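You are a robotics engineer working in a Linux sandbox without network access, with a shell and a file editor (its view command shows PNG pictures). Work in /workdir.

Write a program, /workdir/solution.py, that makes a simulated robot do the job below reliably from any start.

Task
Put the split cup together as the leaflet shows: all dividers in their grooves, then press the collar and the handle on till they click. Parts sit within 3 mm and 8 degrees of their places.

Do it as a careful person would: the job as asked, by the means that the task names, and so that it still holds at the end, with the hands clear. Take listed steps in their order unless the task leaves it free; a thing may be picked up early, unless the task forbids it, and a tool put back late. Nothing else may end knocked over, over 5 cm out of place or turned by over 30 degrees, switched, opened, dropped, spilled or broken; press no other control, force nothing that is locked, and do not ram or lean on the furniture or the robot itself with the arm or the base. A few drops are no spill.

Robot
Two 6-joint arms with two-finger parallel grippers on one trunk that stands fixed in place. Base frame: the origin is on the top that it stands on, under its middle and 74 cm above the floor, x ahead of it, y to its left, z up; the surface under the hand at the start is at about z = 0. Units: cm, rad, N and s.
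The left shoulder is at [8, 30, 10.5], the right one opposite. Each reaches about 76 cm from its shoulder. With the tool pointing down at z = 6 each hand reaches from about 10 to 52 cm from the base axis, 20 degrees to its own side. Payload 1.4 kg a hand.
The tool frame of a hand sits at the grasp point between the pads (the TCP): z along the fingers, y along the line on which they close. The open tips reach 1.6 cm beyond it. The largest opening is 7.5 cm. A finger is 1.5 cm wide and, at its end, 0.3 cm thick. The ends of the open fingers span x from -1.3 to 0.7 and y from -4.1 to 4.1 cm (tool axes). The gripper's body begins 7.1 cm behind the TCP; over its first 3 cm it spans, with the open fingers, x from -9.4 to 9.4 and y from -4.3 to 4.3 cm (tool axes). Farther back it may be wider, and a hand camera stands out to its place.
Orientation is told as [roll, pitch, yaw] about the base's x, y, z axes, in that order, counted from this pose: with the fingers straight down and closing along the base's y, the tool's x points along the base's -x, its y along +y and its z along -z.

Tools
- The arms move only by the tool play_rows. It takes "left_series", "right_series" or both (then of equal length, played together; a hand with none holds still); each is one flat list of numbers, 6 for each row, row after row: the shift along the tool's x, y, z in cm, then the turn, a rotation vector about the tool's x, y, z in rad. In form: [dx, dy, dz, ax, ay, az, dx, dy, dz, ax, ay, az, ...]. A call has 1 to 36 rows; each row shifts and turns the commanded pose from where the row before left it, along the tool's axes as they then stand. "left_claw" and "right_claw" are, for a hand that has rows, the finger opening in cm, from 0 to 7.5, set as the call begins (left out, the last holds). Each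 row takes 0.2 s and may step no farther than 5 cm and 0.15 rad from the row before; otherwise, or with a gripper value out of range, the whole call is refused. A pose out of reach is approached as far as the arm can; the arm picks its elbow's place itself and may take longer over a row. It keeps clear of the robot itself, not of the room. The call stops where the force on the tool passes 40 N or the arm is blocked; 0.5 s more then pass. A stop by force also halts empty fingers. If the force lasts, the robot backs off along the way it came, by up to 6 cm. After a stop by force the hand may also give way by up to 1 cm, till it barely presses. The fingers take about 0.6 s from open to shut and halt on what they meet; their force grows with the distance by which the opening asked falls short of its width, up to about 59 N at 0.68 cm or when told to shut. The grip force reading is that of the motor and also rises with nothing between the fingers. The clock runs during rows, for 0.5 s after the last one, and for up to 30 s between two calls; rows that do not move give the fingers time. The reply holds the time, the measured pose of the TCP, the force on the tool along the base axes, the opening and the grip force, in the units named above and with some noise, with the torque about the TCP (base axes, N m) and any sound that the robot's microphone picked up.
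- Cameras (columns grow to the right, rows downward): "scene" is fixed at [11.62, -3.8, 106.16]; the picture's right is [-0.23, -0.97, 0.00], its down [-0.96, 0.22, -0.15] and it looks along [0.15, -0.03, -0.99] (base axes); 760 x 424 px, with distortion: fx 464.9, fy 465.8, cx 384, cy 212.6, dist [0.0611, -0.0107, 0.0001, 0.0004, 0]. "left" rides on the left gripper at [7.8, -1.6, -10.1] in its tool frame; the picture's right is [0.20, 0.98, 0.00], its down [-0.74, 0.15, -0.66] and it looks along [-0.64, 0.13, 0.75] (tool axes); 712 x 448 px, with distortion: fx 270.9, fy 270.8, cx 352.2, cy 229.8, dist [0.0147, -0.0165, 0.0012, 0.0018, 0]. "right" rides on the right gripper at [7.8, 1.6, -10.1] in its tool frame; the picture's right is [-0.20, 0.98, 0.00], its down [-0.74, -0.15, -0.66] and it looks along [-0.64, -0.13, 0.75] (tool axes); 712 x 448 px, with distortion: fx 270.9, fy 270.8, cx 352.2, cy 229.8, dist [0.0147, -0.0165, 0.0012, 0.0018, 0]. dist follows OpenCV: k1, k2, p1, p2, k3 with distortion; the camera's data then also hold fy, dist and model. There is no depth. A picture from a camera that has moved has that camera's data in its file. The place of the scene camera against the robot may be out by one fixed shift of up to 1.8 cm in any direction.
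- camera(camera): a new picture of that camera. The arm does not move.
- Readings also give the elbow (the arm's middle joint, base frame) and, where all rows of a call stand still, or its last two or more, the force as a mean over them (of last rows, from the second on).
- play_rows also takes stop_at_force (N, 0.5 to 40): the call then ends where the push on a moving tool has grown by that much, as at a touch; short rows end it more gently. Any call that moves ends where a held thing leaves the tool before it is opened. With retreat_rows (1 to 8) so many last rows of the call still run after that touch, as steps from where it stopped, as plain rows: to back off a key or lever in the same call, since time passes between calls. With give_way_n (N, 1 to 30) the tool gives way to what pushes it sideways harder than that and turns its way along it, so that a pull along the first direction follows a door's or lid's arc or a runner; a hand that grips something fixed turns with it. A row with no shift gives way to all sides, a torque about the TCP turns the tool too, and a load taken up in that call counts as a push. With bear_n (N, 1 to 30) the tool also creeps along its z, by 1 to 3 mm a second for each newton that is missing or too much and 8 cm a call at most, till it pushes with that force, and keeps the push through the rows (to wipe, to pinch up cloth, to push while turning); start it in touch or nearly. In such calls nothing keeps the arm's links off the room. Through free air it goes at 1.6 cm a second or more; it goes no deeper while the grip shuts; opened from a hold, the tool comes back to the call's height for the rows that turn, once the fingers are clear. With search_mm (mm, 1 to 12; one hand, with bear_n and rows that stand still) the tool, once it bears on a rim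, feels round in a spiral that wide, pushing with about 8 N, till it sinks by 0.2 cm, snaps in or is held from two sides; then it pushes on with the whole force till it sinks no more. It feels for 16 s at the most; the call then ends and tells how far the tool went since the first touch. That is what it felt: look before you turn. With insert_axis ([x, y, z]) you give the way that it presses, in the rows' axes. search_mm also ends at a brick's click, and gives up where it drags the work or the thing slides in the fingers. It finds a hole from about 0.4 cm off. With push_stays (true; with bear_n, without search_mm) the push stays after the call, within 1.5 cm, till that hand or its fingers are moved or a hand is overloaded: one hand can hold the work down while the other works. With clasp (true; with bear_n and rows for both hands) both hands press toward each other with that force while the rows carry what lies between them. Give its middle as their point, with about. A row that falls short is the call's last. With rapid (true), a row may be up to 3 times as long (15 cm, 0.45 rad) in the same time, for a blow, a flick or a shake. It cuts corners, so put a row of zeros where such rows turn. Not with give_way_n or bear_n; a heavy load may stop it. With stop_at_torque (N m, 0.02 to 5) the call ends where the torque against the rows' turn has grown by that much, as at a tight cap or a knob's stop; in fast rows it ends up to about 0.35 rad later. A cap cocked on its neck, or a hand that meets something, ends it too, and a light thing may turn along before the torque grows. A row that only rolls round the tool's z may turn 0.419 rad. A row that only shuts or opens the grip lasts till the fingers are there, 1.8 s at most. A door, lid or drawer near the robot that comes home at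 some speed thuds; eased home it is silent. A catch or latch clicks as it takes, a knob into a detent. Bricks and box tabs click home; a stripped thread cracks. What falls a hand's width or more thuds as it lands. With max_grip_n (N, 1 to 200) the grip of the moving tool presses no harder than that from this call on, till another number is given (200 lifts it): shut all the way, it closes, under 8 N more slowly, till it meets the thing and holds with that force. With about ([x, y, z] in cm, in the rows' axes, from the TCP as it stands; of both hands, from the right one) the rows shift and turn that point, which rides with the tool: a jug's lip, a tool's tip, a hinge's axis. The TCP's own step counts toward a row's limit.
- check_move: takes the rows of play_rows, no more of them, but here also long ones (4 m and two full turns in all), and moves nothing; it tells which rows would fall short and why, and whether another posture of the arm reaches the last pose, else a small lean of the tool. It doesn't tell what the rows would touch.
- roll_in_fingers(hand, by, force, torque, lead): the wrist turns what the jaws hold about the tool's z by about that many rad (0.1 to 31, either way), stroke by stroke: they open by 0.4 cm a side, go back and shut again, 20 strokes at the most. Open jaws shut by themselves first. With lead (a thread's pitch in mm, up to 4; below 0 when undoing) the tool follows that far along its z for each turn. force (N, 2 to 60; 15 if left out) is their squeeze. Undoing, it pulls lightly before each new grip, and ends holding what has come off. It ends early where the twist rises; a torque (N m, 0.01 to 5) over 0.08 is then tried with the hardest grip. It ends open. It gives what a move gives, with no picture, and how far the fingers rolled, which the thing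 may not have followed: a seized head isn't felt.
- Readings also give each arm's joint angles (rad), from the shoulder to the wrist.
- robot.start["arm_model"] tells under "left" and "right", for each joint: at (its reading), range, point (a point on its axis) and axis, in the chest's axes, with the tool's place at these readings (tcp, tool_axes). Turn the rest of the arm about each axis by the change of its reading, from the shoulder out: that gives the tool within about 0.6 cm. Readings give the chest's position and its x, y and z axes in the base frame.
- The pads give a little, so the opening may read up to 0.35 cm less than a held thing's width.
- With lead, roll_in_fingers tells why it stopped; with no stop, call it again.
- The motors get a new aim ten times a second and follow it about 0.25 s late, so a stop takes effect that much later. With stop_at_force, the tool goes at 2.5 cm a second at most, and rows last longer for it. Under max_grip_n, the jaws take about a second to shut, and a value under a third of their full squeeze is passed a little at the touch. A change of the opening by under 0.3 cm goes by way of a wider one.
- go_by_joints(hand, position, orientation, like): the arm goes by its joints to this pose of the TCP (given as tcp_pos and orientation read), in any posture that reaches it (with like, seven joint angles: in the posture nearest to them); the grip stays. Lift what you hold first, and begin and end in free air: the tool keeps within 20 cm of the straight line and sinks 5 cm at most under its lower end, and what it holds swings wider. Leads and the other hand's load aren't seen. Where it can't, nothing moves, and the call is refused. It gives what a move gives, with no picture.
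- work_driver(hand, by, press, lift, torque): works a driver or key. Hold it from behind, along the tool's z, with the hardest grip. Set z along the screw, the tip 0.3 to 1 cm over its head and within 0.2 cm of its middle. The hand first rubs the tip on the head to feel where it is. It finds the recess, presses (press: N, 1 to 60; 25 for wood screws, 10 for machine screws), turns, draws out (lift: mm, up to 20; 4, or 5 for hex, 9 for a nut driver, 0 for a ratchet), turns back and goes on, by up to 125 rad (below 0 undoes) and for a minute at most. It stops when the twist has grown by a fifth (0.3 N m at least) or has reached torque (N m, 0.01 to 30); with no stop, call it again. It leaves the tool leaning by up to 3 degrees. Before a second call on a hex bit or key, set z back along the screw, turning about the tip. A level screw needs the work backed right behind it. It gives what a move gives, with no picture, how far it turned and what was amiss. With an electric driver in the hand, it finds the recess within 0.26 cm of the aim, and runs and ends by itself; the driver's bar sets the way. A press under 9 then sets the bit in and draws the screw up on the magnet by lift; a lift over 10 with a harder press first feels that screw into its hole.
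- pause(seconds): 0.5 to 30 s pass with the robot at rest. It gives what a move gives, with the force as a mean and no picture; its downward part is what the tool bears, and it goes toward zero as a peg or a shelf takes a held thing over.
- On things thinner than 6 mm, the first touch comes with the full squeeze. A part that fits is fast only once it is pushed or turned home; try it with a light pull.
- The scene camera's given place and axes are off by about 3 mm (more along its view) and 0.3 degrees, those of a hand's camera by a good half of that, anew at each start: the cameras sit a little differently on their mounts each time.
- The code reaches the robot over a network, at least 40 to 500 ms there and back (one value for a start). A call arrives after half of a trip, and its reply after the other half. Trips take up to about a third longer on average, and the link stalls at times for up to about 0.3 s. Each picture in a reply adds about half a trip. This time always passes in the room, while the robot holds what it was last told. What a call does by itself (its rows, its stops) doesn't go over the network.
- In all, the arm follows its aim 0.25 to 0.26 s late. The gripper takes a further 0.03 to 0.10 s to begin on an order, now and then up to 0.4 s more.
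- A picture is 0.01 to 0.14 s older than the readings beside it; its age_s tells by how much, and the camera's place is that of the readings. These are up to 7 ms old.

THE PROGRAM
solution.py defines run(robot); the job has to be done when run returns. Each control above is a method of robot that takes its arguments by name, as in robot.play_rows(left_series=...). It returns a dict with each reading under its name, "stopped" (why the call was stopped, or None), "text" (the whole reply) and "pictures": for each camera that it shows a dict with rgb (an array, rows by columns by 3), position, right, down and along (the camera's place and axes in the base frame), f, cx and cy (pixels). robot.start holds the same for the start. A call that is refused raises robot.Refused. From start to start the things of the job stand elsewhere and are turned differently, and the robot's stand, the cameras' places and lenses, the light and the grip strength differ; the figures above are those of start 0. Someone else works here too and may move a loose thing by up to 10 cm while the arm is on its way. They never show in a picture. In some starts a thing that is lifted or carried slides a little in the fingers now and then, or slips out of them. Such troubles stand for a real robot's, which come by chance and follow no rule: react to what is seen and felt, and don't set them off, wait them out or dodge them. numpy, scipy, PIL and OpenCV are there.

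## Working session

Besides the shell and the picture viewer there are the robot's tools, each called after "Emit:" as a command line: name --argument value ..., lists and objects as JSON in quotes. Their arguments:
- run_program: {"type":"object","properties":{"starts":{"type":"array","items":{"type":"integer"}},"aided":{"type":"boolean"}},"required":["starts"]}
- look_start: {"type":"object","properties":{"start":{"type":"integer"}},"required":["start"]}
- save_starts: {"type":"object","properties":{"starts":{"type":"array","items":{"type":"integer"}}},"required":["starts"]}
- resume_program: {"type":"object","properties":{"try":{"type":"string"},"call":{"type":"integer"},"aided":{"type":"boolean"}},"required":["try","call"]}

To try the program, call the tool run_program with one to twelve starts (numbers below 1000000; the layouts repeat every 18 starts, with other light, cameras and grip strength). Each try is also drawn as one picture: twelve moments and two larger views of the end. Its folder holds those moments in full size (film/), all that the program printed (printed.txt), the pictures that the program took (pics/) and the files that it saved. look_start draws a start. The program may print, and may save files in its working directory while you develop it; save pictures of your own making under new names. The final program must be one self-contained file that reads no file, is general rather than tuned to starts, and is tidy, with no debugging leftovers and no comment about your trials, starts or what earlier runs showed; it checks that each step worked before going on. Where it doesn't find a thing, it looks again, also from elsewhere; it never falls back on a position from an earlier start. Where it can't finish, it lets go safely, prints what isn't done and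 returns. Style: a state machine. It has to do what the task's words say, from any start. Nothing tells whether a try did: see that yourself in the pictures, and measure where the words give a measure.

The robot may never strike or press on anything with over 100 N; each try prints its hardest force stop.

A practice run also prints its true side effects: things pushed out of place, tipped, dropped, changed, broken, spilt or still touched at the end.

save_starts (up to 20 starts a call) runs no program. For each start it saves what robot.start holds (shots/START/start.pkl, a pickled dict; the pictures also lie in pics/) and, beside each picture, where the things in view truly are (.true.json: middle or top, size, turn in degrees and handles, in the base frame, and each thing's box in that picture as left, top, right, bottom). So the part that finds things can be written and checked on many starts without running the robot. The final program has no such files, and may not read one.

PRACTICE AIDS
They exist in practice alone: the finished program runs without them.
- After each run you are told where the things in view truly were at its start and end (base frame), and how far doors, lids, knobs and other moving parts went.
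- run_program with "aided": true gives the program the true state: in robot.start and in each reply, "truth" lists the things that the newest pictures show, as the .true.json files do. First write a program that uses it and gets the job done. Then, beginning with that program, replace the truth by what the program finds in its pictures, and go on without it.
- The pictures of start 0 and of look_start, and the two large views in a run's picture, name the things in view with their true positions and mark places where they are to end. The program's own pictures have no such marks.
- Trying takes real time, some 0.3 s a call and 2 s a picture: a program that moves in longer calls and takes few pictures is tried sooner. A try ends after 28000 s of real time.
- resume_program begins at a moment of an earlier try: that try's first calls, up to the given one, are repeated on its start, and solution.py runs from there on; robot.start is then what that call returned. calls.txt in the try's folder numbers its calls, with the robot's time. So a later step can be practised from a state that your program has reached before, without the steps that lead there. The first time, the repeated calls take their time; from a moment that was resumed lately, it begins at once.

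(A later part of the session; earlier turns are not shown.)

```bash
cd /workdir; cat src/f_cell.py src/g_plan.py
```

```text
# ---------------------------------------------------------------- the work cell

class Trouble(Exception):
    """A step did not work out; the state machine takes stock and tries again."""


FIT_NOISE = spread(0.015, 0.0015)
NO_SLACK = np.zeros((6, 6))
GOOD_FIT, SURE_FIT = 0.42, 0.72
VIEW_AXES = np.array([tool_axes(radians(heading), radians(tilt), radians(roll))
                      for heading in range(-180, 180, 15) for tilt in (-5, 8, 20, 32, 45, 58)
                      for roll in (0, 30, -30, 60, -60, 90, -90)])


class SceneCamera:
    name = "scene"

    def __init__(self, robot, belief):
        self.robot, self.belief, self.frame = robot, belief, None
        self.slot = belief.new_slot([1.0] * 3 + [0.006] * 3)

    def picture(self):
        view = View(self.robot.camera(camera="scene")["pictures"]["scene"])
        self.frame = view.frame
        return view

    def camera(self):
        return self.belief.guess(self.frame, self.slot)


class Cell:
    """What is known of the things and the arms, and the ways to look at them and move among them."""

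    def __init__(self, robot):
        self.belief = belief = Belief()
        self.arms = self.left, self.right = Arm(robot, "left", belief), Arm(robot, "right", belief)
        self.scene = SceneCamera(robot, belief)
        self.board, self.cup = Thing(belief, "board"), Thing(belief, "cup", CUP)
        self.parts = [Thing(belief, *step) for step in STEPS]

    def other(self, arm):
        return self.right if arm is self.left else self.left

    @property
    def clicks(self):
        return self.left.clicks + self.right.clicks

    def fixtures(self):
        if not self.board.known:
            return [(POLE, HERE), (UNSURVEYED, HERE)]
        T = self.board.pose
        on_board = [(BOARD, HERE), (LEAFLET, HERE), *FITTINGS]
        return [(TABLE, HERE), (POLE, HERE)] + [(solid, T @ place) for solid, place in on_board]

    def things(self, *but):
        return [(thing.kind.solid, thing.pose) for thing in [self.cup, *self.parts] if thing.known and thing not in but]

    def obstacles(self, arm, *but):
        return self.fixtures() + self.things(arm.load, *but) + self.other(arm).bodies()

    def seats(self, part):
        seat = self.cup.pose @ part.seat
        return [seat] if part.kind.twin is None else [seat, seat @ part.kind.twin]

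    def level_at(self, point):
        """The height of what a thing at this place rests on."""
        x, y, _ = apply(inv(self.board.pose), point)
        return BOARD_TOP if BOARD.low[0] < x < BOARD.high[0] and BOARD.low[1] < y < BOARD.high[1] else 0.0

    # -- seeing

    def _in_the_way(self, eye, thing, grow=0.06):
        """What may hide the thing, in the camera's frame."""
        solids = [(solid, T, grow) for solid, T in self.things(thing)]
        if self.board.known:
            solids += [(solid, T, 0.05) for solid, T in self.fixtures()[3:]]
            if thing.kind.solid.shade == "dark":
                solids.append((BOARD, self.board.pose, 0.25))
        solids += [(solid, T, 0.3 + grow) for arm in self.arms if arm is not eye for solid, T in arm.bodies()]
        back = inv(eye.camera().pose)
        return [(solid, back @ T, by) for solid, T, by in solids]

    def _members(self, thing):
        return [(thing.kind.solid, HERE)] + [(NEST, HERE)] * (thing is self.cup)

    def sight(self, eye, view, thing, slacks=(NO_SLACK,)):
        """Fits a thing where it is believed to be; a good fit goes into the belief and is given back.

        `slacks` are ever wider covariances by which the thing may have moved since it was last seen.
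        """
        guess = eye.camera().inverse() @ thing.guess()
        known, others = self.belief.spread_of(guess) + FIT_NOISE, self._in_the_way(eye, thing)
        best = taken = None
        for slack in slacks:
            fit = view.locate(self._members(thing), guess.pose, known + slack, others)
            if best is None or fit.merit > best.merit + 0.05:
                best, taken = fit, slack
            if best.merit > SURE_FIT:
                break
        DBG_fit(self, eye, view, thing, guess, best, GOOD_FIT)  #DBG
        if best.merit < GOOD_FIT:
            return None
        thing.loosen(taken)
        self.belief.absorb(guess, known + taken, best)
        return best

    def look(self, eye, *things):
        """One picture; gives those of the things that were seen where they are believed to be."""
        view = eye.picture()
        return [thing for thing in things if thing.known and self.sight(eye, view, thing)]

    def _lying(self, thing, T, shift, turn, lean):
        """The covariance of a thing that lies at about this pose."""
        middle = pose(apply(T, thing.kind.solid.middle))
        return carry_spread(spread([shift, shift, 0.03 + 3 * lean], [lean, lean, turn]), middle, T)

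    def lay(self, thing, T, shift=1.0, turn=0.1, lean=0.015):
        """Believes that the thing lies at about this pose; the cup also tells where the board is."""
        if thing is self.cup:
            level = pose((*T[:2, 3], BOARD_TOP), rz(yaw_of(T)))
            self.board.put(None, level, spread([shift, shift, 0.03], [0.002, 0.002, turn]))
            self.cup.put(self.board, HERE, spread([0.06, 0.06, 0.01], [0.002, 0.002, 0.01]))
        else:
            thing.put(self.board, inv(self.board.pose) @ T, self._lying(thing, T, shift, turn, lean))

    def _seeds(self, eye, view, thing, near):
        """Places where the thing's middle may be: patches of its colour, or for the cup all that both arms reach."""
        frame, solid = eye.camera().pose, thing.kind.solid
        if thing is self.cup:
            seeds = np.array([(x, y, 5.0) for x in range(23, 42, 6) for y in range(-21, 16, 5)])
            return list(seeds[view.open_to_view(apply(inv(frame), seeds))])
        xs, ys = np.meshgrid(np.arange(10, 54, 0.5), np.arange(-52, 44, 0.5))
        heights = np.full_like(xs, BOARD_TOP + 0.6 * min(solid.high - solid.low))
        grid = apply(inv(frame), np.stack([xs, ys, heights], axis=-1))
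        seeds = list(apply(frame, view.blobs(solid.shade, grid, solid.radius, self._in_the_way(eye, thing, 0.5), 5)))
        return seeds if near is None else [near] + [seed for seed in seeds if norm(seed - near) < 12][:2]

    def search(self, eye, view, thing, near=None, lean=0.015):
        """Searches the picture, or its part near a place, for a thing that lies loose; gives merit and pose."""
        thing.forget()
        kind, camera = thing.kind, eye.camera()
        back, eye_at, members = inv(camera.pose), camera.pose[:3, 3], self._members(thing)
        others = self._in_the_way(eye, thing)

        def slide(rank, level, T, by):
            middle = apply(T, kind.solid.middle)
            reach = by * view.focal[0] / max(apply(back, middle)[2], 5)
            score, found = view.slide(members, back @ T, reach, scale=2 + int(reach > 40))
            ray = apply(camera.pose @ found, kind.solid.middle) - eye_at
            return score * 0.93 ** bool(rank), rank, level, shifted(T, eye_at + ray * (middle[2] - eye_at[2]) / min(ray[2], -1) - middle)

        slid = []
        for seed in self._seeds(eye, view, thing, near):
            level = self.level_at(seed) if self.board.known else BOARD_TOP
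            slid += [slide(rank, level, kind.resting(rz(yaw) @ rest, *seed[:2], level), 2 + 0.25 * kind.solid.radius)
                     for rank, rest in enumerate(kind.rests) for yaw in np.arange(0, 2 * pi, pi / 12)]
        if thing is self.cup:
            members += [(part.kind.solid, part.holder) for part in self.parts if part.holder is not None]
        slid = [max((slide(rank, level, kind.resting(rz(turn) @ T[:3, :3], *apply(T, kind.solid.middle)[:2], level), 1.0)
                     for turn in (-0.09, 0, 0.09)), key=lambda s: s[0])
                for _, rank, level, T in sorted(slid, key=lambda s: -s[0])[:40]]
        best = 0.0, None
        for _, rank, level, T in sorted(slid, key=lambda s: -s[0])[:8]:
            cov = self._lying(thing, T, 0.6, 0.12, lean) + carry_spread(self.belief.spread_of(camera), camera.pose, T)
            fit = view.locate(members, back @ T, cov, others)
            in_sight = view.open_to_view(apply(fit.pose, kind.solid.points), others).mean()
            merit = fit.merit * min(1.0, 1.5 * in_sight) * 0.95 ** bool(rank)
            if merit > best[0]:
                seen = camera.pose @ fit.pose
                upright = rz(rotvec(seen[:3, :3] @ T[:3, :3].T)[2]) @ T[:3, :3]
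                best = merit, seen if lean > 0.1 else kind.resting(upright, *apply(seen, kind.solid.middle)[:2], level)
        DBG_search(self, eye, view, thing, best)  #DBG
        return best

    # -- moving

    def clearance(self, arm, q, obstacles, opening=None, enough=3.0):
        bodies = arm.bodies(q, opening)
        load = [(arm.load.kind.solid, bodies[2][1] @ arm.load.local)] if arm.load else []
        return min(gap(bodies + load, obstacles, enough), gap(bodies[:4] + load, bodies[-1:], enough))

    def _raised(self, arm, q, by):
        """The joints for the tool or its load higher up, leaning outward where the wrist cannot keep its way."""
        T, pivot = arm.tool_at(q), np.zeros(3)
        if arm.load:
            corners = apply(arm.load.local, arm.load.kind.solid.corners)
            heights = apply(T, corners)[:, 2]
            pivot = corners[heights < heights.min() + 1].mean(0)
        place, offsets = apply(T, pivot) + by * Z, arm.belief.mean[arm.offsets]
        for _ in range(4):
            lifted = joints_for(arm.shoulder, shifted(T, place - apply(T, pivot)))
            if not np.isfinite(lifted).all():
                break
            q = np.clip(lifted, JOINT_LOW + JOINT_ROOM + offsets, JOINT_HIGH - JOINT_ROOM + offsets)
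            T = arm.tool_at(q)
        return q

    def way(self, arm, goal, opening=None):
        """Joint stops that lead to the goal clear of everything, or None."""
        start, obstacles = arm.joints, self.obstacles(arm)
        ends = [self.clearance(arm, q, obstacles, opening) for q in (start, goal)]
        up, down = ([self._raised(arm, q, height) for height in (2, 4.5, 7.5, 11)] for q in (start, goal))
        climbs = sorted(((i, j) for i in range(5) for j in range(5)), key=sum)
        ways = [up[:i] + down[:j][::-1] + [goal] for i, j in climbs]
        for _ in range(16):
            middle = self._raised(arm, start + (goal - start) * DICE.uniform(), DICE.uniform(3, 14))
            middle = np.clip(middle + DICE.normal(0, 0.25, 6), JOINT_LOW + 0.2, JOINT_HIGH - 0.2)
            ways.append(up[:DICE.integers(4)] + [middle] + down[:DICE.integers(4)][::-1] + [goal])
        tips, legs = [arm.tool_at(q)[:3, 3] for q in (start, goal)], {}

        def free(a, b, wanted):
            """The leg keeps the wanted clearance, or near the way's two ends about what they have."""
            count = int(np.abs(b - a) @ [45, 45, 40, 25, 20, 10] / 2.5) + 2
            for k in sorted(range(1, count + 1), key=lambda k: -(k & -k)):
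                q = a + (b - a) * k / count
                tip = arm.tool_at(q)[:3, 3]
                need = min(wanted, *(end - 0.15 + 0.3 * max(norm((tip - at)[:2]), norm(tip - at) - 5) for end, at in zip(ends, tips)))
                if need > -0.3 and self.clearance(arm, q, obstacles, opening, need + 0.01) < need:
                    return False
            return True

        for wanted in (2.5, 1.0):
            for stops in ways:
                for a, b in zip([start] + stops, stops):
                    if (id(a), id(b), wanted) not in legs:
                        legs[id(a), id(b), wanted] = free(a, b, wanted)
                    if not legs[id(a), id(b), wanted]:
                        break
                else:
                    return stops
        return None

    def move(self, arm, goal, opening=None):
        """Goes to these joint angles; the other arm makes way if it must."""
        stops = self.way(arm, goal, opening)
        if stops is None and not self.other(arm).load:
            self.park(self.other(arm), make_way=False)
            stops = self.way(arm, goal, opening)
        if stops is None or not arm.travel(stops, opening):
            raise Trouble(f"the {arm.name} arm found no free way")

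    def park(self, arm, make_way=True):
        goal = np.array([0.2 * np.sign(arm.shoulder[1]), -0.25, -0.1, -0.3, 0, 0])
        if norm(goal - arm.joints) > 0.2:
            stops = self.way(arm, goal)
            if stops is not None:
                arm.travel(stops)

    def vantages(self, arm, target, wishes, distance, subject=(), avoid=(), margin=2.0):
        """Joint angles from which the arm's camera sees the target, the best first.

        `wishes` are the directions to look along. The `subject` things do not count as being in the way.
        """
        eye = arm.mount[:3, 3]
        poses, costs = [], []
        for slant, extra in ((0.33, 0.0), (0.5, 0.15)):
            directions = VIEW_AXES @ unit(np.array([-slant, -0.05 * eye[1], 1]))
            off = np.arccos(np.clip(directions @ unit(np.array(wishes, float)).T, -1, 1)).min(1)
            for stretch in (1.0, 1.15, 1.35, 1.6):
                stack = np.tile(HERE, (len(VIEW_AXES), 1, 1))
                stack[:, :3, :3], stack[:, :3, 3] = VIEW_AXES, target - stretch * distance * directions - VIEW_AXES @ eye
                poses.append(stack)
                costs.append(off + extra + 0.8 * (stretch - 1))
        poses, costs = np.vstack(poses), np.concatenate(costs)
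        keep = (arm.room(poses) > 1.5 * JOINT_ROOM) & (poses[:, 2, 3] > (7.0 if self.board.known else 19.0))
        poses, joints = poses[keep], joints_for(arm.shoulder, poses[keep])
        costs = costs[keep] + 0.06 * norm(joints - arm.joints, axis=1)
        order = np.argsort(costs)[:3000]
        poses, joints = poses[order], joints[order]
        obstacles = self.obstacles(arm) + list(avoid)
        screens = self.things(arm.load, *subject) + self.other(arm).bodies() + list(avoid)
        eyes = poses[:, :3, :3] @ eye + poses[:, :3, 3]
        hidden = [sum(solid.hides(apply(inv(T), target + 1.5 * off), apply(inv(T), eyes)) for solid, T in screens) > 0
                  for off in (0 * X, X, -X, Y, -Y)]
        outline = np.vstack([apply(T, solid.corners) for solid, T in arm.hand(HERE, 7.5)[2:]] + [(0, 0, 1.6)])
        outlines = outline @ poses[:, :3, :3].transpose(0, 2, 1) + poses[:, None, :3, 3]
        for k in np.flatnonzero((np.mean(hidden, axis=0) < 0.3) & clear_of(outlines, obstacles, margin))[:300]:
            if self.clearance(arm, joints[k], obstacles, 7.5, margin) >= margin:
                yield joints[k]

    def watch(self, arm, target, wishes, distance, **options):
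        """Brings an empty hand's camera to bear on the target. Gives False if it cannot."""
        for _, q in zip(range(6), self.vantages(arm, np.array(target, float), wishes, distance, **options)):
            stops = self.way(arm, q, 7.5)
            if stops is not None:
                return arm.travel(stops, 7.5)
        return False


# ---------------------------------------------------------------- choosing grips

HOVER = 1.6


@dataclass
class Hold:
    """An arm with a grip on a part at some pose, and how awkward that is."""
    arm: Arm
    grip: Grip
    place: np.ndarray
    cost: float


@dataclass
class Plan:
    """How to pick a part up, and then to seat it, hand it over, or put it down in a handier way."""
    pick: Hold
    cost: float
    seat: Hold = None
    meeting: np.ndarray = None
    spot: np.ndarray = None


class Planner:
    """Finds grips for one part; the `shunned` ones have failed before and count as more awkward."""

    def __init__(self, cell, part, shunned=()):
        self.cell, self.part, self.kind, self.shunned = cell, part, part.kind, shunned
        self.obstacles = cell.fixtures() + cell.things(part)
        self.seats = cell.seats(part)
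        self.seatings = [hold for T in self.seats for hold in self.holds(T, self.kind.seating, self.kind.entry + HOVER, 0.5)]
        self._meetings = {}

    def hold(self, arm, grip, place, rise, slack=None):
        """The hold, if the hand reaches it, and `rise` above it, and fits there."""
        T = place @ grip.tool
        room = arm.room(np.array([T, shifted(T, rise * Z)])).min()
        if room < JOINT_ROOM:
            return None
        bodies = arm.bodies(joints_for(arm.shoulder, T), grip.opening if slack is None else grip.width + slack)
        around = self.obstacles + [(self.kind.solid, place)]
        bulk = min(gap(bodies[2:], around, 2.5), gap(bodies[:4], bodies[-1:], 2.5))
        if bulk < 0.35 or gap([(s, shifted(P, 0.1 * Z)) for s, P in bodies[:2]], around, 0.1) < 0.03:
            return None
        fingers = gap(bodies[:2], self.obstacles[3:], 0.8)
        failures = sum(grip is other for other in self.shunned)
        return Hold(arm, grip, place, grip.cost + 0.04 / room + 0.3 * (2.5 - bulk) + (0.8 - fingers) + 0.8 * failures)

    def holds(self, place, grips, rise, slack=None):
        found = (self.hold(arm, grip, place, rise, slack) for arm in self.cell.arms for grip in grips)
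        return sorted(filter(None, found), key=lambda hold: hold.cost)

    def picks(self, place):
        down = [grip for grip in self.kind.seating + self.kind.carrying if (place @ grip.tool)[2, 2] < -0.45]
        return self.holds(place, down, 2.5)

    def meeting(self, giver, gives, seat):
        """Where in the air the seating hand can take the part from the other one: (cost, pose) or None."""
        key = giver.name, id(gives), id(seat.grip)
        if key not in self._meetings:
            self._meetings[key] = self._find_meeting(giver, gives, seat.arm, seat.grip)
        return self._meetings[key]

    def _find_meeting(self, giver, gives, taker, takes):
        between = gap(giver.hand(gives.tool, gives.width + 1.0), taker.hand(takes.tool, takes.opening), 2.0)
        if between < 0.5:
            return None
        spots = [(x, y, z) for x in (24, 30, 36, 42) for y in (-10, -3, 3, 10) for z in (15, 19, 23)]
        tools = np.tile(HERE, (len(spots), len(MEETING_AXES), 1, 1))
        tools[..., :3, :3], tools[..., :3, 3] = MEETING_AXES, np.array(spots)[:, None]
        places = tools.reshape(-1, 4, 4) @ inv(takes.tool)
        room = np.minimum.reduce([giver.room(places @ gives.tool), giver.room(places @ gives.tool @ pose(-3 * Z)),
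                                  taker.room(places @ takes.tool), taker.room(places @ takes.tool @ pose(-4 * Z))])
        for k in np.argsort(0.01 * places[:, 2, 3] - np.minimum(room, 0.4))[:60]:
            if room[k] < 2 * JOINT_ROOM:
                break
            one = giver.bodies(joints_for(giver.shoulder, places[k] @ gives.tool), gives.width)
            two = taker.bodies(joints_for(taker.shoulder, places[k] @ takes.tool), takes.opening)
            if min(gap(one + two + [(self.kind.solid, places[k])], self.obstacles), gap(one[4:], two), gap(one, two[4:])) >= 3:
                return 0.04 / room[k] + 0.5 * (2.0 - between), places[k]
        return None

    def onward(self, pick, limit=np.inf):
        """The best way to the seat for a part in this hold, if it costs less than the limit."""
        best, tried = None, 0
        for seat in self.seatings:
            cost = pick.cost + seat.cost
            if seat.arm is pick.arm and seat.grip is pick.grip and cost < limit:
                best, limit = Plan(pick, cost, seat), cost
        for seat in self.seatings:
            cost = pick.cost + seat.cost + 3.0
            if seat.arm is not pick.arm and cost < limit and tried < 4:
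                tried += 1
                meeting = self.meeting(pick.arm, pick.grip, seat)
                if meeting and cost + meeting[0] < limit:
                    limit = cost + meeting[0]
                    best = Plan(pick, limit, seat, meeting[1])
        return best

    def from_rest(self, picks, limit=np.inf):
        best = None
        for pick in picks:
            best = self.onward(pick, best.cost if best else limit) or best
        return best

    def spots(self, place):
        """Free places on the board for the part, lying as it does now but turned any way."""
        board, solid = self.cell.board.pose, self.kind.solid
        for x, y in ((13, 0), (20, 0), (9, 14), (0, 14), (-9, 13), (-17, 13), (26, 5), (-20, 0.5)):
            centre = apply(board, (x, y, 0))
            for yaw in np.arange(0, 2 * pi, pi / 6):
                spot = self.kind.resting(rz(yaw) @ place[:3, :3], *centre[:2], BOARD_TOP)
                if gap([(solid, spot)], self.obstacles[3:], 1.0) >= 1.0:
                    yield spot

    def set_down(self, picks, place, limit=np.inf):
        """The best plan that first puts the part down somewhere else."""
        best, options = None, []
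        for spot in self.spots(place):
            for pick in picks:
                T = spot @ pick.grip.tool
                room = pick.arm.room(np.array([T, shifted(T, 2.5 * Z)])).min()
                if room > JOINT_ROOM:
                    options.append((spot, pick))
        onward = {}
        for spot, pick in options:
            if id(spot) not in onward:
                onward[id(spot)] = self.from_rest(self.picks(spot)[:8], limit - 2.0)
            then = onward[id(spot)]
            if then and 2.0 + pick.cost + then.cost < limit:
                down = self.hold(pick.arm, pick.grip, spot, 2.5)
                if down and 2.0 + pick.cost + down.cost + then.cost < limit:
                    limit = 2.0 + pick.cost + down.cost + then.cost
                    best = Plan(pick, limit, spot=spot)
        return best

    def plan(self):
        """The best plan for the part as it lies."""
        place = self.part.pose
        picks = self.picks(place)
        return self.from_rest(picks) or self.set_down(picks, place)

    def plan_from_hand(self, arm):
        """The best plan for a part that is held already, however it has slid."""
        held = Hold(arm, Grip(inv(self.part.local), arm.grip.width, arm.grip.opening, 0.0), self.part.pose, 0.0)
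        if any(arm.grip is grip for grip in self.kind.seating):
            seatings = (self.hold(arm, held.grip, seat, self.kind.entry + HOVER, 0.5) for seat in self.seats)
            self.seatings += filter(None, seatings)
        lying = [pose(R=rest) for rest in self.kind.rests if (rest @ held.grip.tool[:3, :3])[2, 2] < -0.45]
        return self.onward(held) or next(filter(None, (self.set_down([held], T) for T in lying)), None)

    def pressing(self):
        return next(iter(self.holds(self.part.pose, self.kind.pressing, 2.5)), None)


MEETING_AXES = np.array([tool_axes(radians(heading), radians(tilt), radians(roll))
                         for heading in range(-120, 121, 20) for tilt in (15, 35, 55, 75, 95)
                         for roll in range(-90, 91, 30)])
```

```bash
cd /workdir; cat src/h_job.py; cat dev/dbg.py dev/build.py dev/resume.py
```

```text
# ---------------------------------------------------------------- the job

MOST_SETBACKS = 3
NUDGED = (spread(0.03, 0.005), spread(0.5, 0.1))
OVERVIEWS = (("right", (32, -8, 3), (0.4, 0.45, -0.8)), ("right", (33, -26, 2), (0.5, 0.0, -0.85)),
             ("left", (34, 8, 3), (0.0, -0.6, -0.8)), ("right", (42, -12, 2), (0.5, 0.4, -0.8)),
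             ("left", (33, 24, 2), (0.5, 0.0, -0.85)), ("right", (24, -38, 2), (0.1, -0.5, -0.85)))


class Job:
    """The state machine. Each state does one step, checks it, and gives the next state."""

    def __init__(self, robot):
        self.robot, self.cell = robot, Cell(robot)
        self.done, self.shunned = [], []
        self.part = self.plan = self.arm = None
        self.setbacks = self.presses = self.clicks = 0

    def run(self, state):
        while state:
            DBG("STATE", state.__name__, self.part and self.part.name)  #DBG
            DBG_snap(self, state)  #DBG
            try:
                state = state()
            except (Trouble, self.robot.Refused) as trouble:
                DBG("TROUBLE", trouble)  #DBG
                print(f"{state.__name__}: {trouble}")
                self.setbacks += 1
                if state == self.finish:
                    state = self.report
                else:
                    state = self.recover if self.setbacks <= MOST_SETBACKS else self.finish

    # -- finding the cup and the parts

    def _overviews(self):
        """Takes one picture after another of the places where the work can be."""
        cell = self.cell
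        for side, target, wish in OVERVIEWS:
            arm = getattr(cell, side)
            cell.park(cell.other(arm))
            if cell.watch(arm, target, [wish], 27):
                yield arm, arm.picture()

    def survey(self):
        cell = self.cell
        for arm in cell.arms:
            cell.park(arm)
        for arm, view in self._overviews():
            merit, found = cell.search(arm, view, cell.cup)
            if merit > 0.55 and any(self._lay_out(arm, view, found @ pose(R=rz(turn))) for turn in (0, pi)):
                if self._calibrate(arm) and self._calibrate(cell.other(arm)):
                    return self.choose
            for thing in (*cell.parts, cell.cup, cell.board):
                thing.forget()
        raise Trouble("the cup is not to be seen")

    def _lay_out(self, arm, view, T):
        """Supposes that the cup stands at this pose; True if the dividers are then seen in their holders."""
        cell = self.cell
        cell.lay(cell.cup, T, 3.0, 0.15)
        standing = [part for part in cell.parts if part.holder is not None]
        for part in standing:
            part.put(cell.board, part.holder, spread([0.15, 0.05, 0.03], [0.02, 0.005, 0.015]))
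        return cell.sight(arm, view, cell.cup) and sum(bool(cell.sight(arm, view, part)) for part in standing) >= 2

    def _calibrate(self, arm):
        """Looks at the cup from several sides, which tells the errors of the arm's readings."""
        cell, toward = self.cell, -np.sign(arm.shoulder[1])
        cell.park(cell.other(arm))
        seen = 0
        for wish, distance in (((0.1, 0.6 * toward, -0.8), 27), ((0.65, 0.3 * toward, -0.7), 22), ((-0.2, 0.6 * toward, -0.75), 22)):
            if cell.watch(arm, apply(cell.cup.pose, (0, 0, 5)), [wish], distance, subject=[cell.cup], margin=4.0):
                seen += cell.cup in cell.look(arm, cell.cup, *cell.parts)
        return seen >= 2

    def choose(self):
        left = [part for part in self.cell.parts if part not in self.done]
        if not left:
            return self.finish
        self.part, self.shunned, self.setbacks, self.presses = left[0], [], 0, 0
        self.clicks = self.cell.clicks
        return self.make_plan if self.part.known else self.find

    def _look_closely(self, part, place, lean=0.015):
        """Searches for the part around this place from near by; True if it is there."""
        cell = self.cell
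        for arm in sorted(cell.arms, key=lambda arm: norm(place - arm.shoulder)):
            outward = unit((place - arm.shoulder) * [1, 1, 0])
            cell.park(cell.other(arm))
            if cell.watch(arm, place, [rz(a) @ (0.55 * outward - 0.8 * Z) for a in (0, 0.8, -0.8)], 19):
                view = arm.picture()
                cell.sight(arm, view, cell.cup)
                merit, T = cell.search(arm, view, part, place, lean)
                if merit > 0.55:
                    cell.lay(part, T, lean=lean)
                    if cell.sight(arm, view, part):
                        return True
                    part.forget()
                return False
        return False

    def _hunt(self, part):
        """Looks for a part where it was last, then in one picture after another; True if it is found."""
        cell, rejected = self.cell, []

        def pictures():
            for arm in cell.arms:
                cell.park(arm)
            yield cell.scene, cell.scene.picture()
            yield from self._overviews()

        if part.last_seen is not None and self._look_closely(part, np.r_[part.last_seen[:2], BOARD_TOP + 1]):
            return True
        for eye, view in pictures():
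            cell.sight(eye, view, cell.cup)
            merit, T = cell.search(eye, view, part)
            if merit > 0.4:
                place = apply(T, part.kind.solid.middle)
                if all(norm(place - other) > 3 for other in rejected):
                    if self._look_closely(part, place):
                        return True
                    rejected.append(place)
        return False

    def find(self):
        """Finds the part, and the other loose ones, which may be in the fingers' way."""
        for part in self.cell.parts:
            if not part.known and not self._hunt(part) and part is self.part:
                raise Trouble(f"the {part.name} is not to be seen")
        DBG([(part.name, apply(part.pose, part.kind.solid.middle)) for part in self.cell.parts[4:] if part.known])  #DBG
        return self.make_plan

    def make_plan(self):
        planner, held = Planner(self.cell, self.part, self.shunned), self.part.parent in self.cell.arms
        self.plan = planner.plan_from_hand(self.arm) if held else planner.plan()
        DBG_plan(self.plan)  #DBG
        if self.plan is None:
            raise Trouble(f"no grip takes the {self.part.name} to its seat")
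        return self._carry_on() if held else self.pick

    def _carry_on(self):
        if self.plan.spot is not None:
            return self.set_down
        return self.bring if self.plan.meeting is None else self.hand_over

    # -- gripping and letting go

    def _go(self, arm, T, step=1.5):
        if not arm.go(T, step=step):
            raise Trouble(f"the {arm.name} hand was stopped")

    def _settle(self, arm, goal, within=0.12):
        """Brings the tool to a pose as nearly as its joints allow."""
        for _ in range(4):
            self._go(arm, goal)
            miss = twist_between(arm.pose, goal)
            if norm(miss[:3]) < within and norm(miss[3:]) < 0.02:
                break

    def _down(self, arm, *depths):
        """Twists that take the tool straight down by these depths."""
        return [np.r_[-depth * arm.pose[2, :3], 0, 0, 0] for depth in depths]

    def _approach(self, arm, grip, way, distances):
        """Closes in on the part along `way`, with a look before each step."""
        cell, part = self.cell, self.part
        for distance in distances:
            view = arm.picture()
            cell.sight(arm, view, cell.cup)
            if not cell.sight(arm, view, part, NUDGED):
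                if part.parent not in cell.arms:
                    part.forget()
                raise Trouble(f"the {part.name} is no longer where it was")
            self._settle(arm, shifted(part.pose @ grip.tool, -distance * way))

    def _grasp(self, arm, grip):
        """Shuts the fingers, which draw the part between them into line."""
        part = self.part
        off = twist_between(arm.pose, part.pose @ grip.tool) * [1, 0, 1, 0, 1, 0]
        arm.set_fingers(0)
        DBG_arm(arm, "grasped", off)  #DBG
        if not grip.width - 0.6 < arm.opening < grip.width + 0.4:
            self.shunned.append(grip)
            arm.set_fingers(grip.opening)
            raise Trouble(f"the fingers did not shut on the {part.name} as they should")
        cov = carry_spread(spread([0.15, 0.08, 0.15], [0.02, 0.04, 0.02]), grip.tool, HERE)
        part.put(arm, nudge(HERE, off) @ inv(grip.tool), cov)
        arm.load, arm.grip, self.arm = part, grip, arm

    def _holding(self, *helpers):
        """Measures how the part sits in the fingers, where it may have slid; False if it is not there."""
        cell, part, arm = self.cell, self.part, self.arm
        slides = [carry_spread(spread([slide, 0.01, slide], [0.004, turn, 0.004]), arm.grip.tool, HERE)
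                  for slide, turn in ((0.03, 0.006), (0.35, 0.1), (0.7, 0.35))]
        seen = False
        for eye in (arm, *helpers):
            view = eye.picture()
            cell.sight(eye, view, cell.cup)
            seen |= bool(cell.sight(eye, view, part, [NO_SLACK] if seen else slides))
        return seen and arm.opening > arm.grip.width - 0.6

    def _see_load(self, *helpers):
        if not self._holding(*helpers):
            raise Trouble(f"the {self.part.name} is not in the hand")

    def _let_go(self, parent):
        """Opens the fingers a little and lifts them clear."""
        arm, part, T = self.arm, self.part, self.part.pose
        arm.set_fingers(min(7.5, arm.grip.width + 0.6))
        part.put(parent, inv(parent.pose) @ T, spread(0.2, 0.03))
        arm.load = None
        arm.go(shifted(arm.pose, 3.5 * Z))

    def _above(self, hold):
        """Brings the open hand over its grip on the part."""
        arm, T = hold.arm, self.part.pose @ hold.grip.tool
        top = max(height for height in (2.5, 3.5, 4.5) if height < 3 or arm.room(shifted(T, height * Z)) > JOINT_ROOM)
        self.cell.park(self.cell.other(arm))
        self.cell.move(arm, joints_for(arm.shoulder, shifted(T, top * Z)), hold.grip.opening)

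    def pick(self):
        arm, grip = self.plan.pick.arm, self.plan.pick.grip
        self._above(self.plan.pick)
        self._approach(arm, grip, -Z, (2.3, 0.0))
        self._grasp(arm, grip)
        self._go(arm, shifted(arm.pose, 2.5 * Z), 0.8)
        DBG_arm(arm, "lifted")  #DBG
        self._see_load()
        return self._carry_on()

    def set_down(self):
        cell, arm, part, spot = self.cell, self.arm, self.part, self.plan.spot
        cell.move(arm, joints_for(arm.shoulder, shifted(spot @ self.plan.pick.grip.tool, 2.5 * Z)))
        self._see_load()
        self._settle(arm, shifted(spot @ inv(part.local), 0.6 * Z), 0.2)
        arm.steer(self._down(arm, 0.3, 0.6, 0.9, 1.1, 1.1))
        DBG_arm(arm, "set down", twist_between(spot, part.pose))  #DBG
        self._let_go(cell.board)
        if not cell.sight(arm, arm.picture(), part, NUDGED):
            part.forget()
            return self.find
        return self.make_plan

    def hand_over(self):
        cell, part, giver, taker, grip = self.cell, self.part, self.arm, self.plan.seat.arm, self.plan.seat.grip
        cell.move(giver, joints_for(giver.shoulder, self.plan.meeting @ self.plan.pick.grip.tool))
        self._see_load()
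        T = part.pose @ grip.tool
        cell.move(taker, joints_for(taker.shoulder, T @ pose(-4 * Z)), grip.opening)
        self._approach(taker, grip, T[:3, 2], (2.5, 1.5, 0.0))
        self._grasp(taker, grip)
        giver.set_fingers(giver.grip.opening)
        giver.load = None
        self._go(giver, giver.pose @ pose(-4 * Z))
        self._see_load()
        cell.park(giver)
        return self.bring

    # -- putting a part in

    def _target(self, height):
        """The part's pose at this height over its seat."""
        seat = min(self.cell.seats(self.part), key=lambda T: norm(twist_between(T, self.plan.seat.place)[3:]))
        return shifted(seat, height * Z)

    def _tool_for(self, height):
        return self._target(height) @ inv(self.part.local)

    def _miss(self, height=0.0):
        """How the part is off that pose; the shift is that of its leading point."""
        lead = pose(self.part.kind.lead)
        return twist_between(self._target(height) @ lead, self.part.pose @ lead)

    def bring(self):
        cell, part, arm = self.cell, self.part, self.arm
        helper, entry = cell.other(arm), part.kind.entry
        goal = joints_for(arm.shoulder, self._tool_for(entry + HOVER))
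        if not joint_room(goal) > 0:
            raise Trouble(f"the {part.name} cannot be put in as it is held")
        cell.move(arm, goal)
        target = apply(self._target(entry), part.kind.lead)
        cell.watch(helper, target, [(0.55, -0.5 * np.sign(helper.shoulder[1]), -0.65)], 20, subject=[cell.cup, *cell.parts],
                   avoid=arm.bodies(joints_for(arm.shoulder, self._tool_for(0)))[:5])
        DBG("helper", helper.pose[:3, 3], unit(target - helper.camera().pose[:3, 3]), norm(target - helper.camera().pose[:3, 3]))  #DBG
        self._see_load(helper)
        DBG_miss(self, "arrived", entry + HOVER)  #DBG
        return self.align

    def _line_up(self, height, looks):
        """Steers the part to this height over its seat until the cameras find it within its tolerance."""
        arm, tolerance = self.arm, np.array(self.part.kind.tolerance)
        for _ in range(looks):
            for _ in range(4):
                self._go(arm, self._tool_for(height))
                if np.all(np.abs(self._miss(height)) < tolerance):
                    break
            self._see_load(self.cell.other(arm))
            DBG_miss(self, "lined", height)  #DBG
            if np.all(np.abs(self._miss(height)) < 1.3 * tolerance):
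                break

    def align(self):
        entry = self.part.kind.entry
        self._line_up(entry + 0.9, 1)
        self._line_up(entry + 0.35, 3)
        return self.engage

    def _wiggle(self, size, depth):
        """Twists that swing the part's leading point about, level with the cup, while they sink by `depth`."""
        to_tool = adjoint(inv(self.arm.pose) @ self.part.pose @ pose(self.part.kind.lead))
        x, y, turn = size * np.array(self.part.kind.wiggle)
        return [to_tool @ [x * np.sin(3 * t), y * np.sin(4 * t), -depth * t / (2 * pi), 0, 0, turn * np.sin(t)]
                for t in np.linspace(0, 2 * pi, 35)[1:]]

    def engage(self):
        """Pushes lightly; a part that catches on an edge is wiggled till it sinks."""
        arm, entry = self.arm, self.part.kind.entry
        for size in (0.0, 1.0, 1.5):
            moves = self._wiggle(size, 0.4) if size else self._down(arm, 0.2, 0.4, 0.6, 0.8, 1.0, 1.0)
            if not arm.steer(moves):
                raise Trouble(f"the {arm.name} hand was stopped")
            DBG_arm(arm, "pushed", size, self._miss(entry)[:3])  #DBG
            self._see_load(self.cell.other(arm))
            DBG_miss(self, "engaged", entry)  #DBG
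            if self._miss(entry)[2] < -0.33:
                return self.lower
        arm.steer(self._down(arm, -1.0, -2.3, -2.3))
        raise Trouble(f"the {self.part.name} does not go in")

    def lower(self):
        arm, part = self.arm, self.part
        while (height := self._miss()[2]) > 1.0:
            goal = max(height - 2.0, 0.4)
            self._go(arm, self._tool_for(goal), 0.7)
            DBG_arm(arm, "lowered", self._miss()[:3])  #DBG
            if self._miss()[2] > (height + goal) / 2:
                break
        depth = min(self._miss()[2], 1.0) + 0.4
        arm.steer(self._down(arm, depth / 2, depth, depth))
        DBG_arm(arm, "home", self._miss()[:3])  #DBG
        self._see_load(self.cell.other(arm))
        DBG_miss(self, "home", 0)  #DBG
        if self._miss()[2] > 0.7:
            arm.steer(self._down(arm, -depth, -depth))
            raise Trouble(f"the {part.name} jams on its way in")
        self._let_go(self.cell.cup)
        return self.check

    def check(self):
        """Measures where the part has come to sit."""
        cell, part = self.cell, self.part
        seen = False
        for arm in cell.arms:
            view = arm.picture()
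            cell.sight(arm, view, cell.cup)
            seen |= bool(cell.sight(arm, view, part, [NO_SLACK] if seen else NUDGED))
        if not seen:
            part.forget()
            raise Trouble(f"the {part.name} is not at its seat")
        DBG_miss(self, "checked", 0)  #DBG
        DBG(DBG_truth(part.name.split()[-1]))  #DBG
        miss = self._miss()
        aside, above, turn = norm(miss[:2]), miss[2], norm(miss[3:])
        if part.kind.pressing and aside < 0.5 and above < 0.8 and turn < 0.2:
            if (cell.clicks == self.clicks or above > 0.2) and self.presses < 3:
                return self.press
        if aside > 0.3 or above > 0.3 or turn > 0.12:
            raise Trouble(f"the {part.name} does not sit right")
        self.done.append(part)
        return self.choose

    def press(self):
        """Presses on the part with the fingertips, harder and harder, till it clicks."""
        cell = self.cell
        self.presses += 1
        hold = Planner(cell, self.part, self.shunned).pressing()
        if hold is None:
            raise Trouble(f"no hand can press the {self.part.name}")
        DBG_plan(Plan(hold, 0))  #DBG
        arm, pressed = hold.arm, 0.0
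        self.shunned.append(hold.grip)
        self._above(hold)
        self._approach(arm, hold.grip, -Z, (1.5, 0.2))
        clicks = cell.clicks
        while cell.clicks == clicks and pressed < 4:
            pressed += 0.7
            going = arm.steer(self._down(arm, 0.25, 0.5, 0.7, 0.7, 0.7))
            DBG_arm(arm, "pressed", twist_between(self.part.pose @ hold.grip.tool, arm.pose)[:3])  #DBG
            if not going:
                pressed = 0.0
                break
        arm.steer(self._down(arm, -pressed / 2, -pressed, -pressed - 1.5, -pressed - 3.0))
        return self.check

    # -- when things go wrong, and the end

    def recover(self):
        """Takes stock after a step has failed."""
        cell, part = self.cell, self.part
        if part is None:
            for thing in (*cell.parts, cell.cup, cell.board):
                thing.forget()
            return self.survey
        for arm in cell.arms:
            if not arm.load and cell.clearance(arm, arm.joints, cell.obstacles(arm)) < 1.0:
                arm.go(arm.pose @ pose(-3 * Z))
        if part.parent in cell.arms:
            if self._holding():
                return self.make_plan
            part.forget()
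            self.arm.set_fingers(min(7.5, self.arm.grip.width + 1.0))
            self.arm.load = None
        return self.make_plan if part.known else self.find

    def finish(self):
        """Takes the hands clear of the work."""
        for arm in self.cell.arms:
            self.cell.park(arm)
        return self.report

    def report(self):
        left = [part.name for part in self.cell.parts if part not in self.done]
        print("Not done: " + ", ".join(left) if left else "The cup is put together.")


def run(robot):
    robot = DBG_Robot(robot)  #DBG
    try:  #DBG
        if SNAP:  #DBG
            job, state = DBG_restore(robot, zlib.decompress(base64.b64decode(SNAP)))  #DBG
            exec(PATCH, globals(), {"job": job})  #DBG
        else:  #DBG
            job = Job(robot)  #DBG
            state = job.survey  #DBG
        job.run(state)  #DBG
    finally:  #DBG
        robot.dump()  #DBG
    return  #DBG
    job = Job(robot)
    job.run(job.survey)
# dev-only helpers
import pickle, time, os
np.set_printoptions(precision=2, suppress=True, linewidth=190)
class _D: n=0; t=0; views=0; verbose=False; cpu=time.process_time(); save=True
def DBG(*a):
    if _D.verbose: print(f'[{_D.n} {_D.t:.0f}s]', *a)
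    else:
        with open('log.txt','a') as f: print(f'[{_D.n} {_D.t:.0f}s]', *a, file=f)
class DBG_Robot:
    def __init__(s, r):
        s.r=r; s.start=r.start; s.Refused=r.Refused; s.log=[]
    def __getattr__(s, name):
        f=getattr(s.r,name)
        def call(**k):
            out=f(**k); _D.n+=1; _D.t=out.get('time',_D.t)
            rec=dict(out)
            if out.get('pictures'): rec['pictures']={c:{a:b for a,b in p.items() if a!='rgb'} for c,p in out['pictures'].items()}
            if out.get('pictures'):
                for c,p in out['pictures'].items(): rec['pictures'][c]['png']=cv2.imencode('.png',p['rgb'],[cv2.IMWRITE_PNG_COMPRESSION,1])[1]
            s.log.append((name,k,rec)); _D.last=out
            if out.get('truth') is not None: _D.truth=out['truth']
            return out
        return call
    def dump(s):
        if _D.save: pickle.dump((dict(s.start,pictures={c:dict({a:b for a,b in p.items() if a!='rgb'},png=cv2.imencode('.png',p['rgb'])[1]) for c,p in (s.start.get('pictures') or {}).items()}),s.log),open('calls.pkl','wb'))
def DBG_reply(arm):
    r=arm.reply; t=r['text']
    odd=[l for l in t.split('\n') if not any(l.startswith(k) for k in ('time','left_','right_','chest'))and l.strip() and 'joints allow' not in l]
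    if r['stopped'] or odd: DBG('!!',arm.name,r['stopped'],odd)
def DBG_overlay(view,members,T,others,label,prior=None,size=300):
    pts=[np.c_[px,np.array(view.measure(s.shade,px,ac,2)).T] for s,_,i,px,ac in view.group_edges(members,T,others)]
    if not pts: return
    pts=np.vstack(pts); lo,hi=pts[:,:2].min(0),pts[:,:2].max(0); c=((lo+hi)/2).astype(int); h=int(min(350,max(hi-lo)/2+14))
    im=cv2.copyMakeBorder(view.rgb[:,:,::-1],400,400,400,400,0)[c[1]+400-h:c[1]+400+h,c[0]+400-h:c[0]+400+h]; z=size/(2*h)
    im=cv2.resize(im,(size,size),interpolation=cv2.INTER_CUBIC); im=np.clip(255*(im/255.)**0.75*1.1,0,255).astype(np.uint8)
    for x,y,off,st in pts: cv2.circle(im,(int((x-c[0]+h+.5)*z),int((y-c[1]+h+.5)*z)),1 if z>1.8 else 0,(0,255,0) if st>0.02 and abs(off)<0.9 else (0,0,255),-1)
    if view.size[0]==712: im=im[::-1,::-1].copy()
    cv2.putText(im,label,(2,12),0,0.42,(0,255,255)); os.makedirs('fits',exist_ok=True); _D.views+=1
    cv2.imwrite(f'fits/{_D.n:04d}_{_D.views:04d}.jpg',im,[cv2.IMWRITE_JPEG_QUALITY,92])
def DBG_fit(cell,eye,view,thing,guess,fit,need):
    d=twist_between(guess.pose,fit.pose)
    if fit.count==0: return
    DBG(f'   {eye.name[0]}:{thing.name:20s} merit {fit.merit:.2f} n {fit.count} mis {fit.misfit:.0f}',d[:3],np.degrees(d[3:]).round(1),'' if fit.merit>=need else 'REJ')
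    DBG_overlay(view,cell._members(thing),fit.pose,cell._in_the_way(eye,thing),f'{_D.n} {eye.name[0]} {thing.name} {fit.merit:.2f}')
def DBG_search(cell,eye,view,thing,best):
    DBG(f'   search {eye.name}:{thing.name} {best[0]:.2f}',None if best[1] is None else (apply(best[1],thing.kind.solid.middle),round(np.degrees(yaw_of(best[1]))),best[1][2,:3]))
    if best[1] is not None: DBG_overlay(view,cell._members(thing),inv(eye.camera().pose)@best[1],(),f'{_D.n} S {eye.name[0]} {thing.name} {best[0]:.2f}')

def DBG_truth(name):
    return [(x['centre'],x.get('yaw'),x.get('tilt')) for x in getattr(_D,'truth',[]) if name in x['name']]
def DBG_arm(arm,*a):
    r=arm.reply
    DBG(*a,arm.name,'lag',arm.lag,'F',r.get(arm.name+'_mean force',r[arm.name+'_wrist_force']),'open',arm.opening,'grip',r[arm.name+'_grip_force'])
def DBG_plan(p):
    if p is None: return DBG('no plan')
    def g(h):
        T=h.place@h.grip.tool; return f"{h.arm.name} w{h.grip.width} at{h.grip.tool[:3,3].round(1)} z{T[:3,2].round(1)} x{T[:3,0].round(1)} room{h.arm.room(T):.2f} c{h.cost:.1f}"
    DBG('PLAN',g(p.pick),'| seat',p.seat and g(p.seat),'| meet',None if p.meeting is None else p.meeting[:3,3].round(),'| spot',None if p.spot is None else p.spot[:3,3].round())
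def DBG_miss(job,label,h):
    m=job._miss(h); c=job.cell; g=c.cup.guess().inverse()@job.part.guess(); s=np.sqrt(np.diag(c.belief.spread_of(g)))
    DBG(label,f'h={h:.2f}',m[:3],np.degrees(m[3:]).round(1),'sd',s[:3],np.degrees(s[3:]).round(1),'inhand',(lambda t:np.r_[t[:3],np.degrees(t[3:])].round(2))(twist_between(HERE,job.part.local@job.arm.grip.tool)) if job.arm and job.arm.load else '')
import io,base64,zlib
def _registry(robot):
    reg={'robot':robot}
    for k,v in list(globals().items()):
        if isinstance(v,type) and k[0]!='_' and v.__module__==Solid.__module__: reg[k]=v
        if isinstance(v,Solid): reg[k]=v
        if isinstance(v,Kind):
            reg[k]=v; reg[k+'.solid']=v.solid
            for l in ('seating','carrying','pressing'):
                for i,g in enumerate(getattr(v,l)): reg[f'{k}.{l}.{i}']=g
    return reg
def DBG_snap(job,state):
    if not _D.save: return
    ids={id(v):k for k,v in _registry(job.robot).items()}
    class P(pickle.Pickler):
        def persistent_id(s,o): return ids.get(id(o))
    os.makedirs('snaps',exist_ok=True)
    try:
        with open(f'snaps/{_D.n:04d}_{state.__name__}.pkl','wb') as f: P(f).dump((job.__dict__,state.__name__,_D.n))
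    except Exception as e: DBG('snap failed',e)
def DBG_restore(robot,data):
    reg=_registry(robot)
    class U(pickle.Unpickler):
        def persistent_load(s,k): return reg[k]
    d,state,_D.n=U(io.BytesIO(data)).load()
    job=Job.__new__(Job); job.__dict__.update(d); return job,getattr(job,state)
SNAP=None
import sys,glob,re
# usage: build.py [final | extra.py]
def source(final=False,extra=None):
    files=sorted(glob.glob('/workdir/src/*.py')); parts=[open(f).read().rstrip()+'\n\n\n' for f in files]
    if final: return ''.join(l for l in ''.join(parts).splitlines(True) if '#DBG' not in l).rstrip()+'\n'
    return parts[0]+open('/workdir/dev/dbg.py').read()+'\n\n'+''.join(parts[1:])+(open(extra).read() if extra else '')
if __name__=='__main__':
    a=sys.argv[1] if len(sys.argv)>1 else None
    s=source(a=='final',None if a=='final' else a); compile(s,'solution.py','exec'); open('/workdir/solution.py','w').write(s); print(len(s.splitlines()),'lines')
import sys,glob,base64,zlib,os; sys.path.insert(0,'/workdir/dev'); from build import source
# usage: resume.py run call [state] [python file or code run after restore]
fs=sorted(glob.glob(f'/workdir/runs/{sys.argv[1]}/snaps/{int(sys.argv[2]):04d}_{sys.argv[3] if len(sys.argv)>3 else ""}*.pkl')); print(fs)
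p=sys.argv[4] if len(sys.argv)>4 else ''
if os.path.exists(p): p=open(p).read()
s=source()+f'\nSNAP={base64.b64encode(zlib.compress(open(fs[-1],"rb").read()))!r}\nPATCH={p!r}\n'
open('/workdir/solution.py','w').write(s)
```

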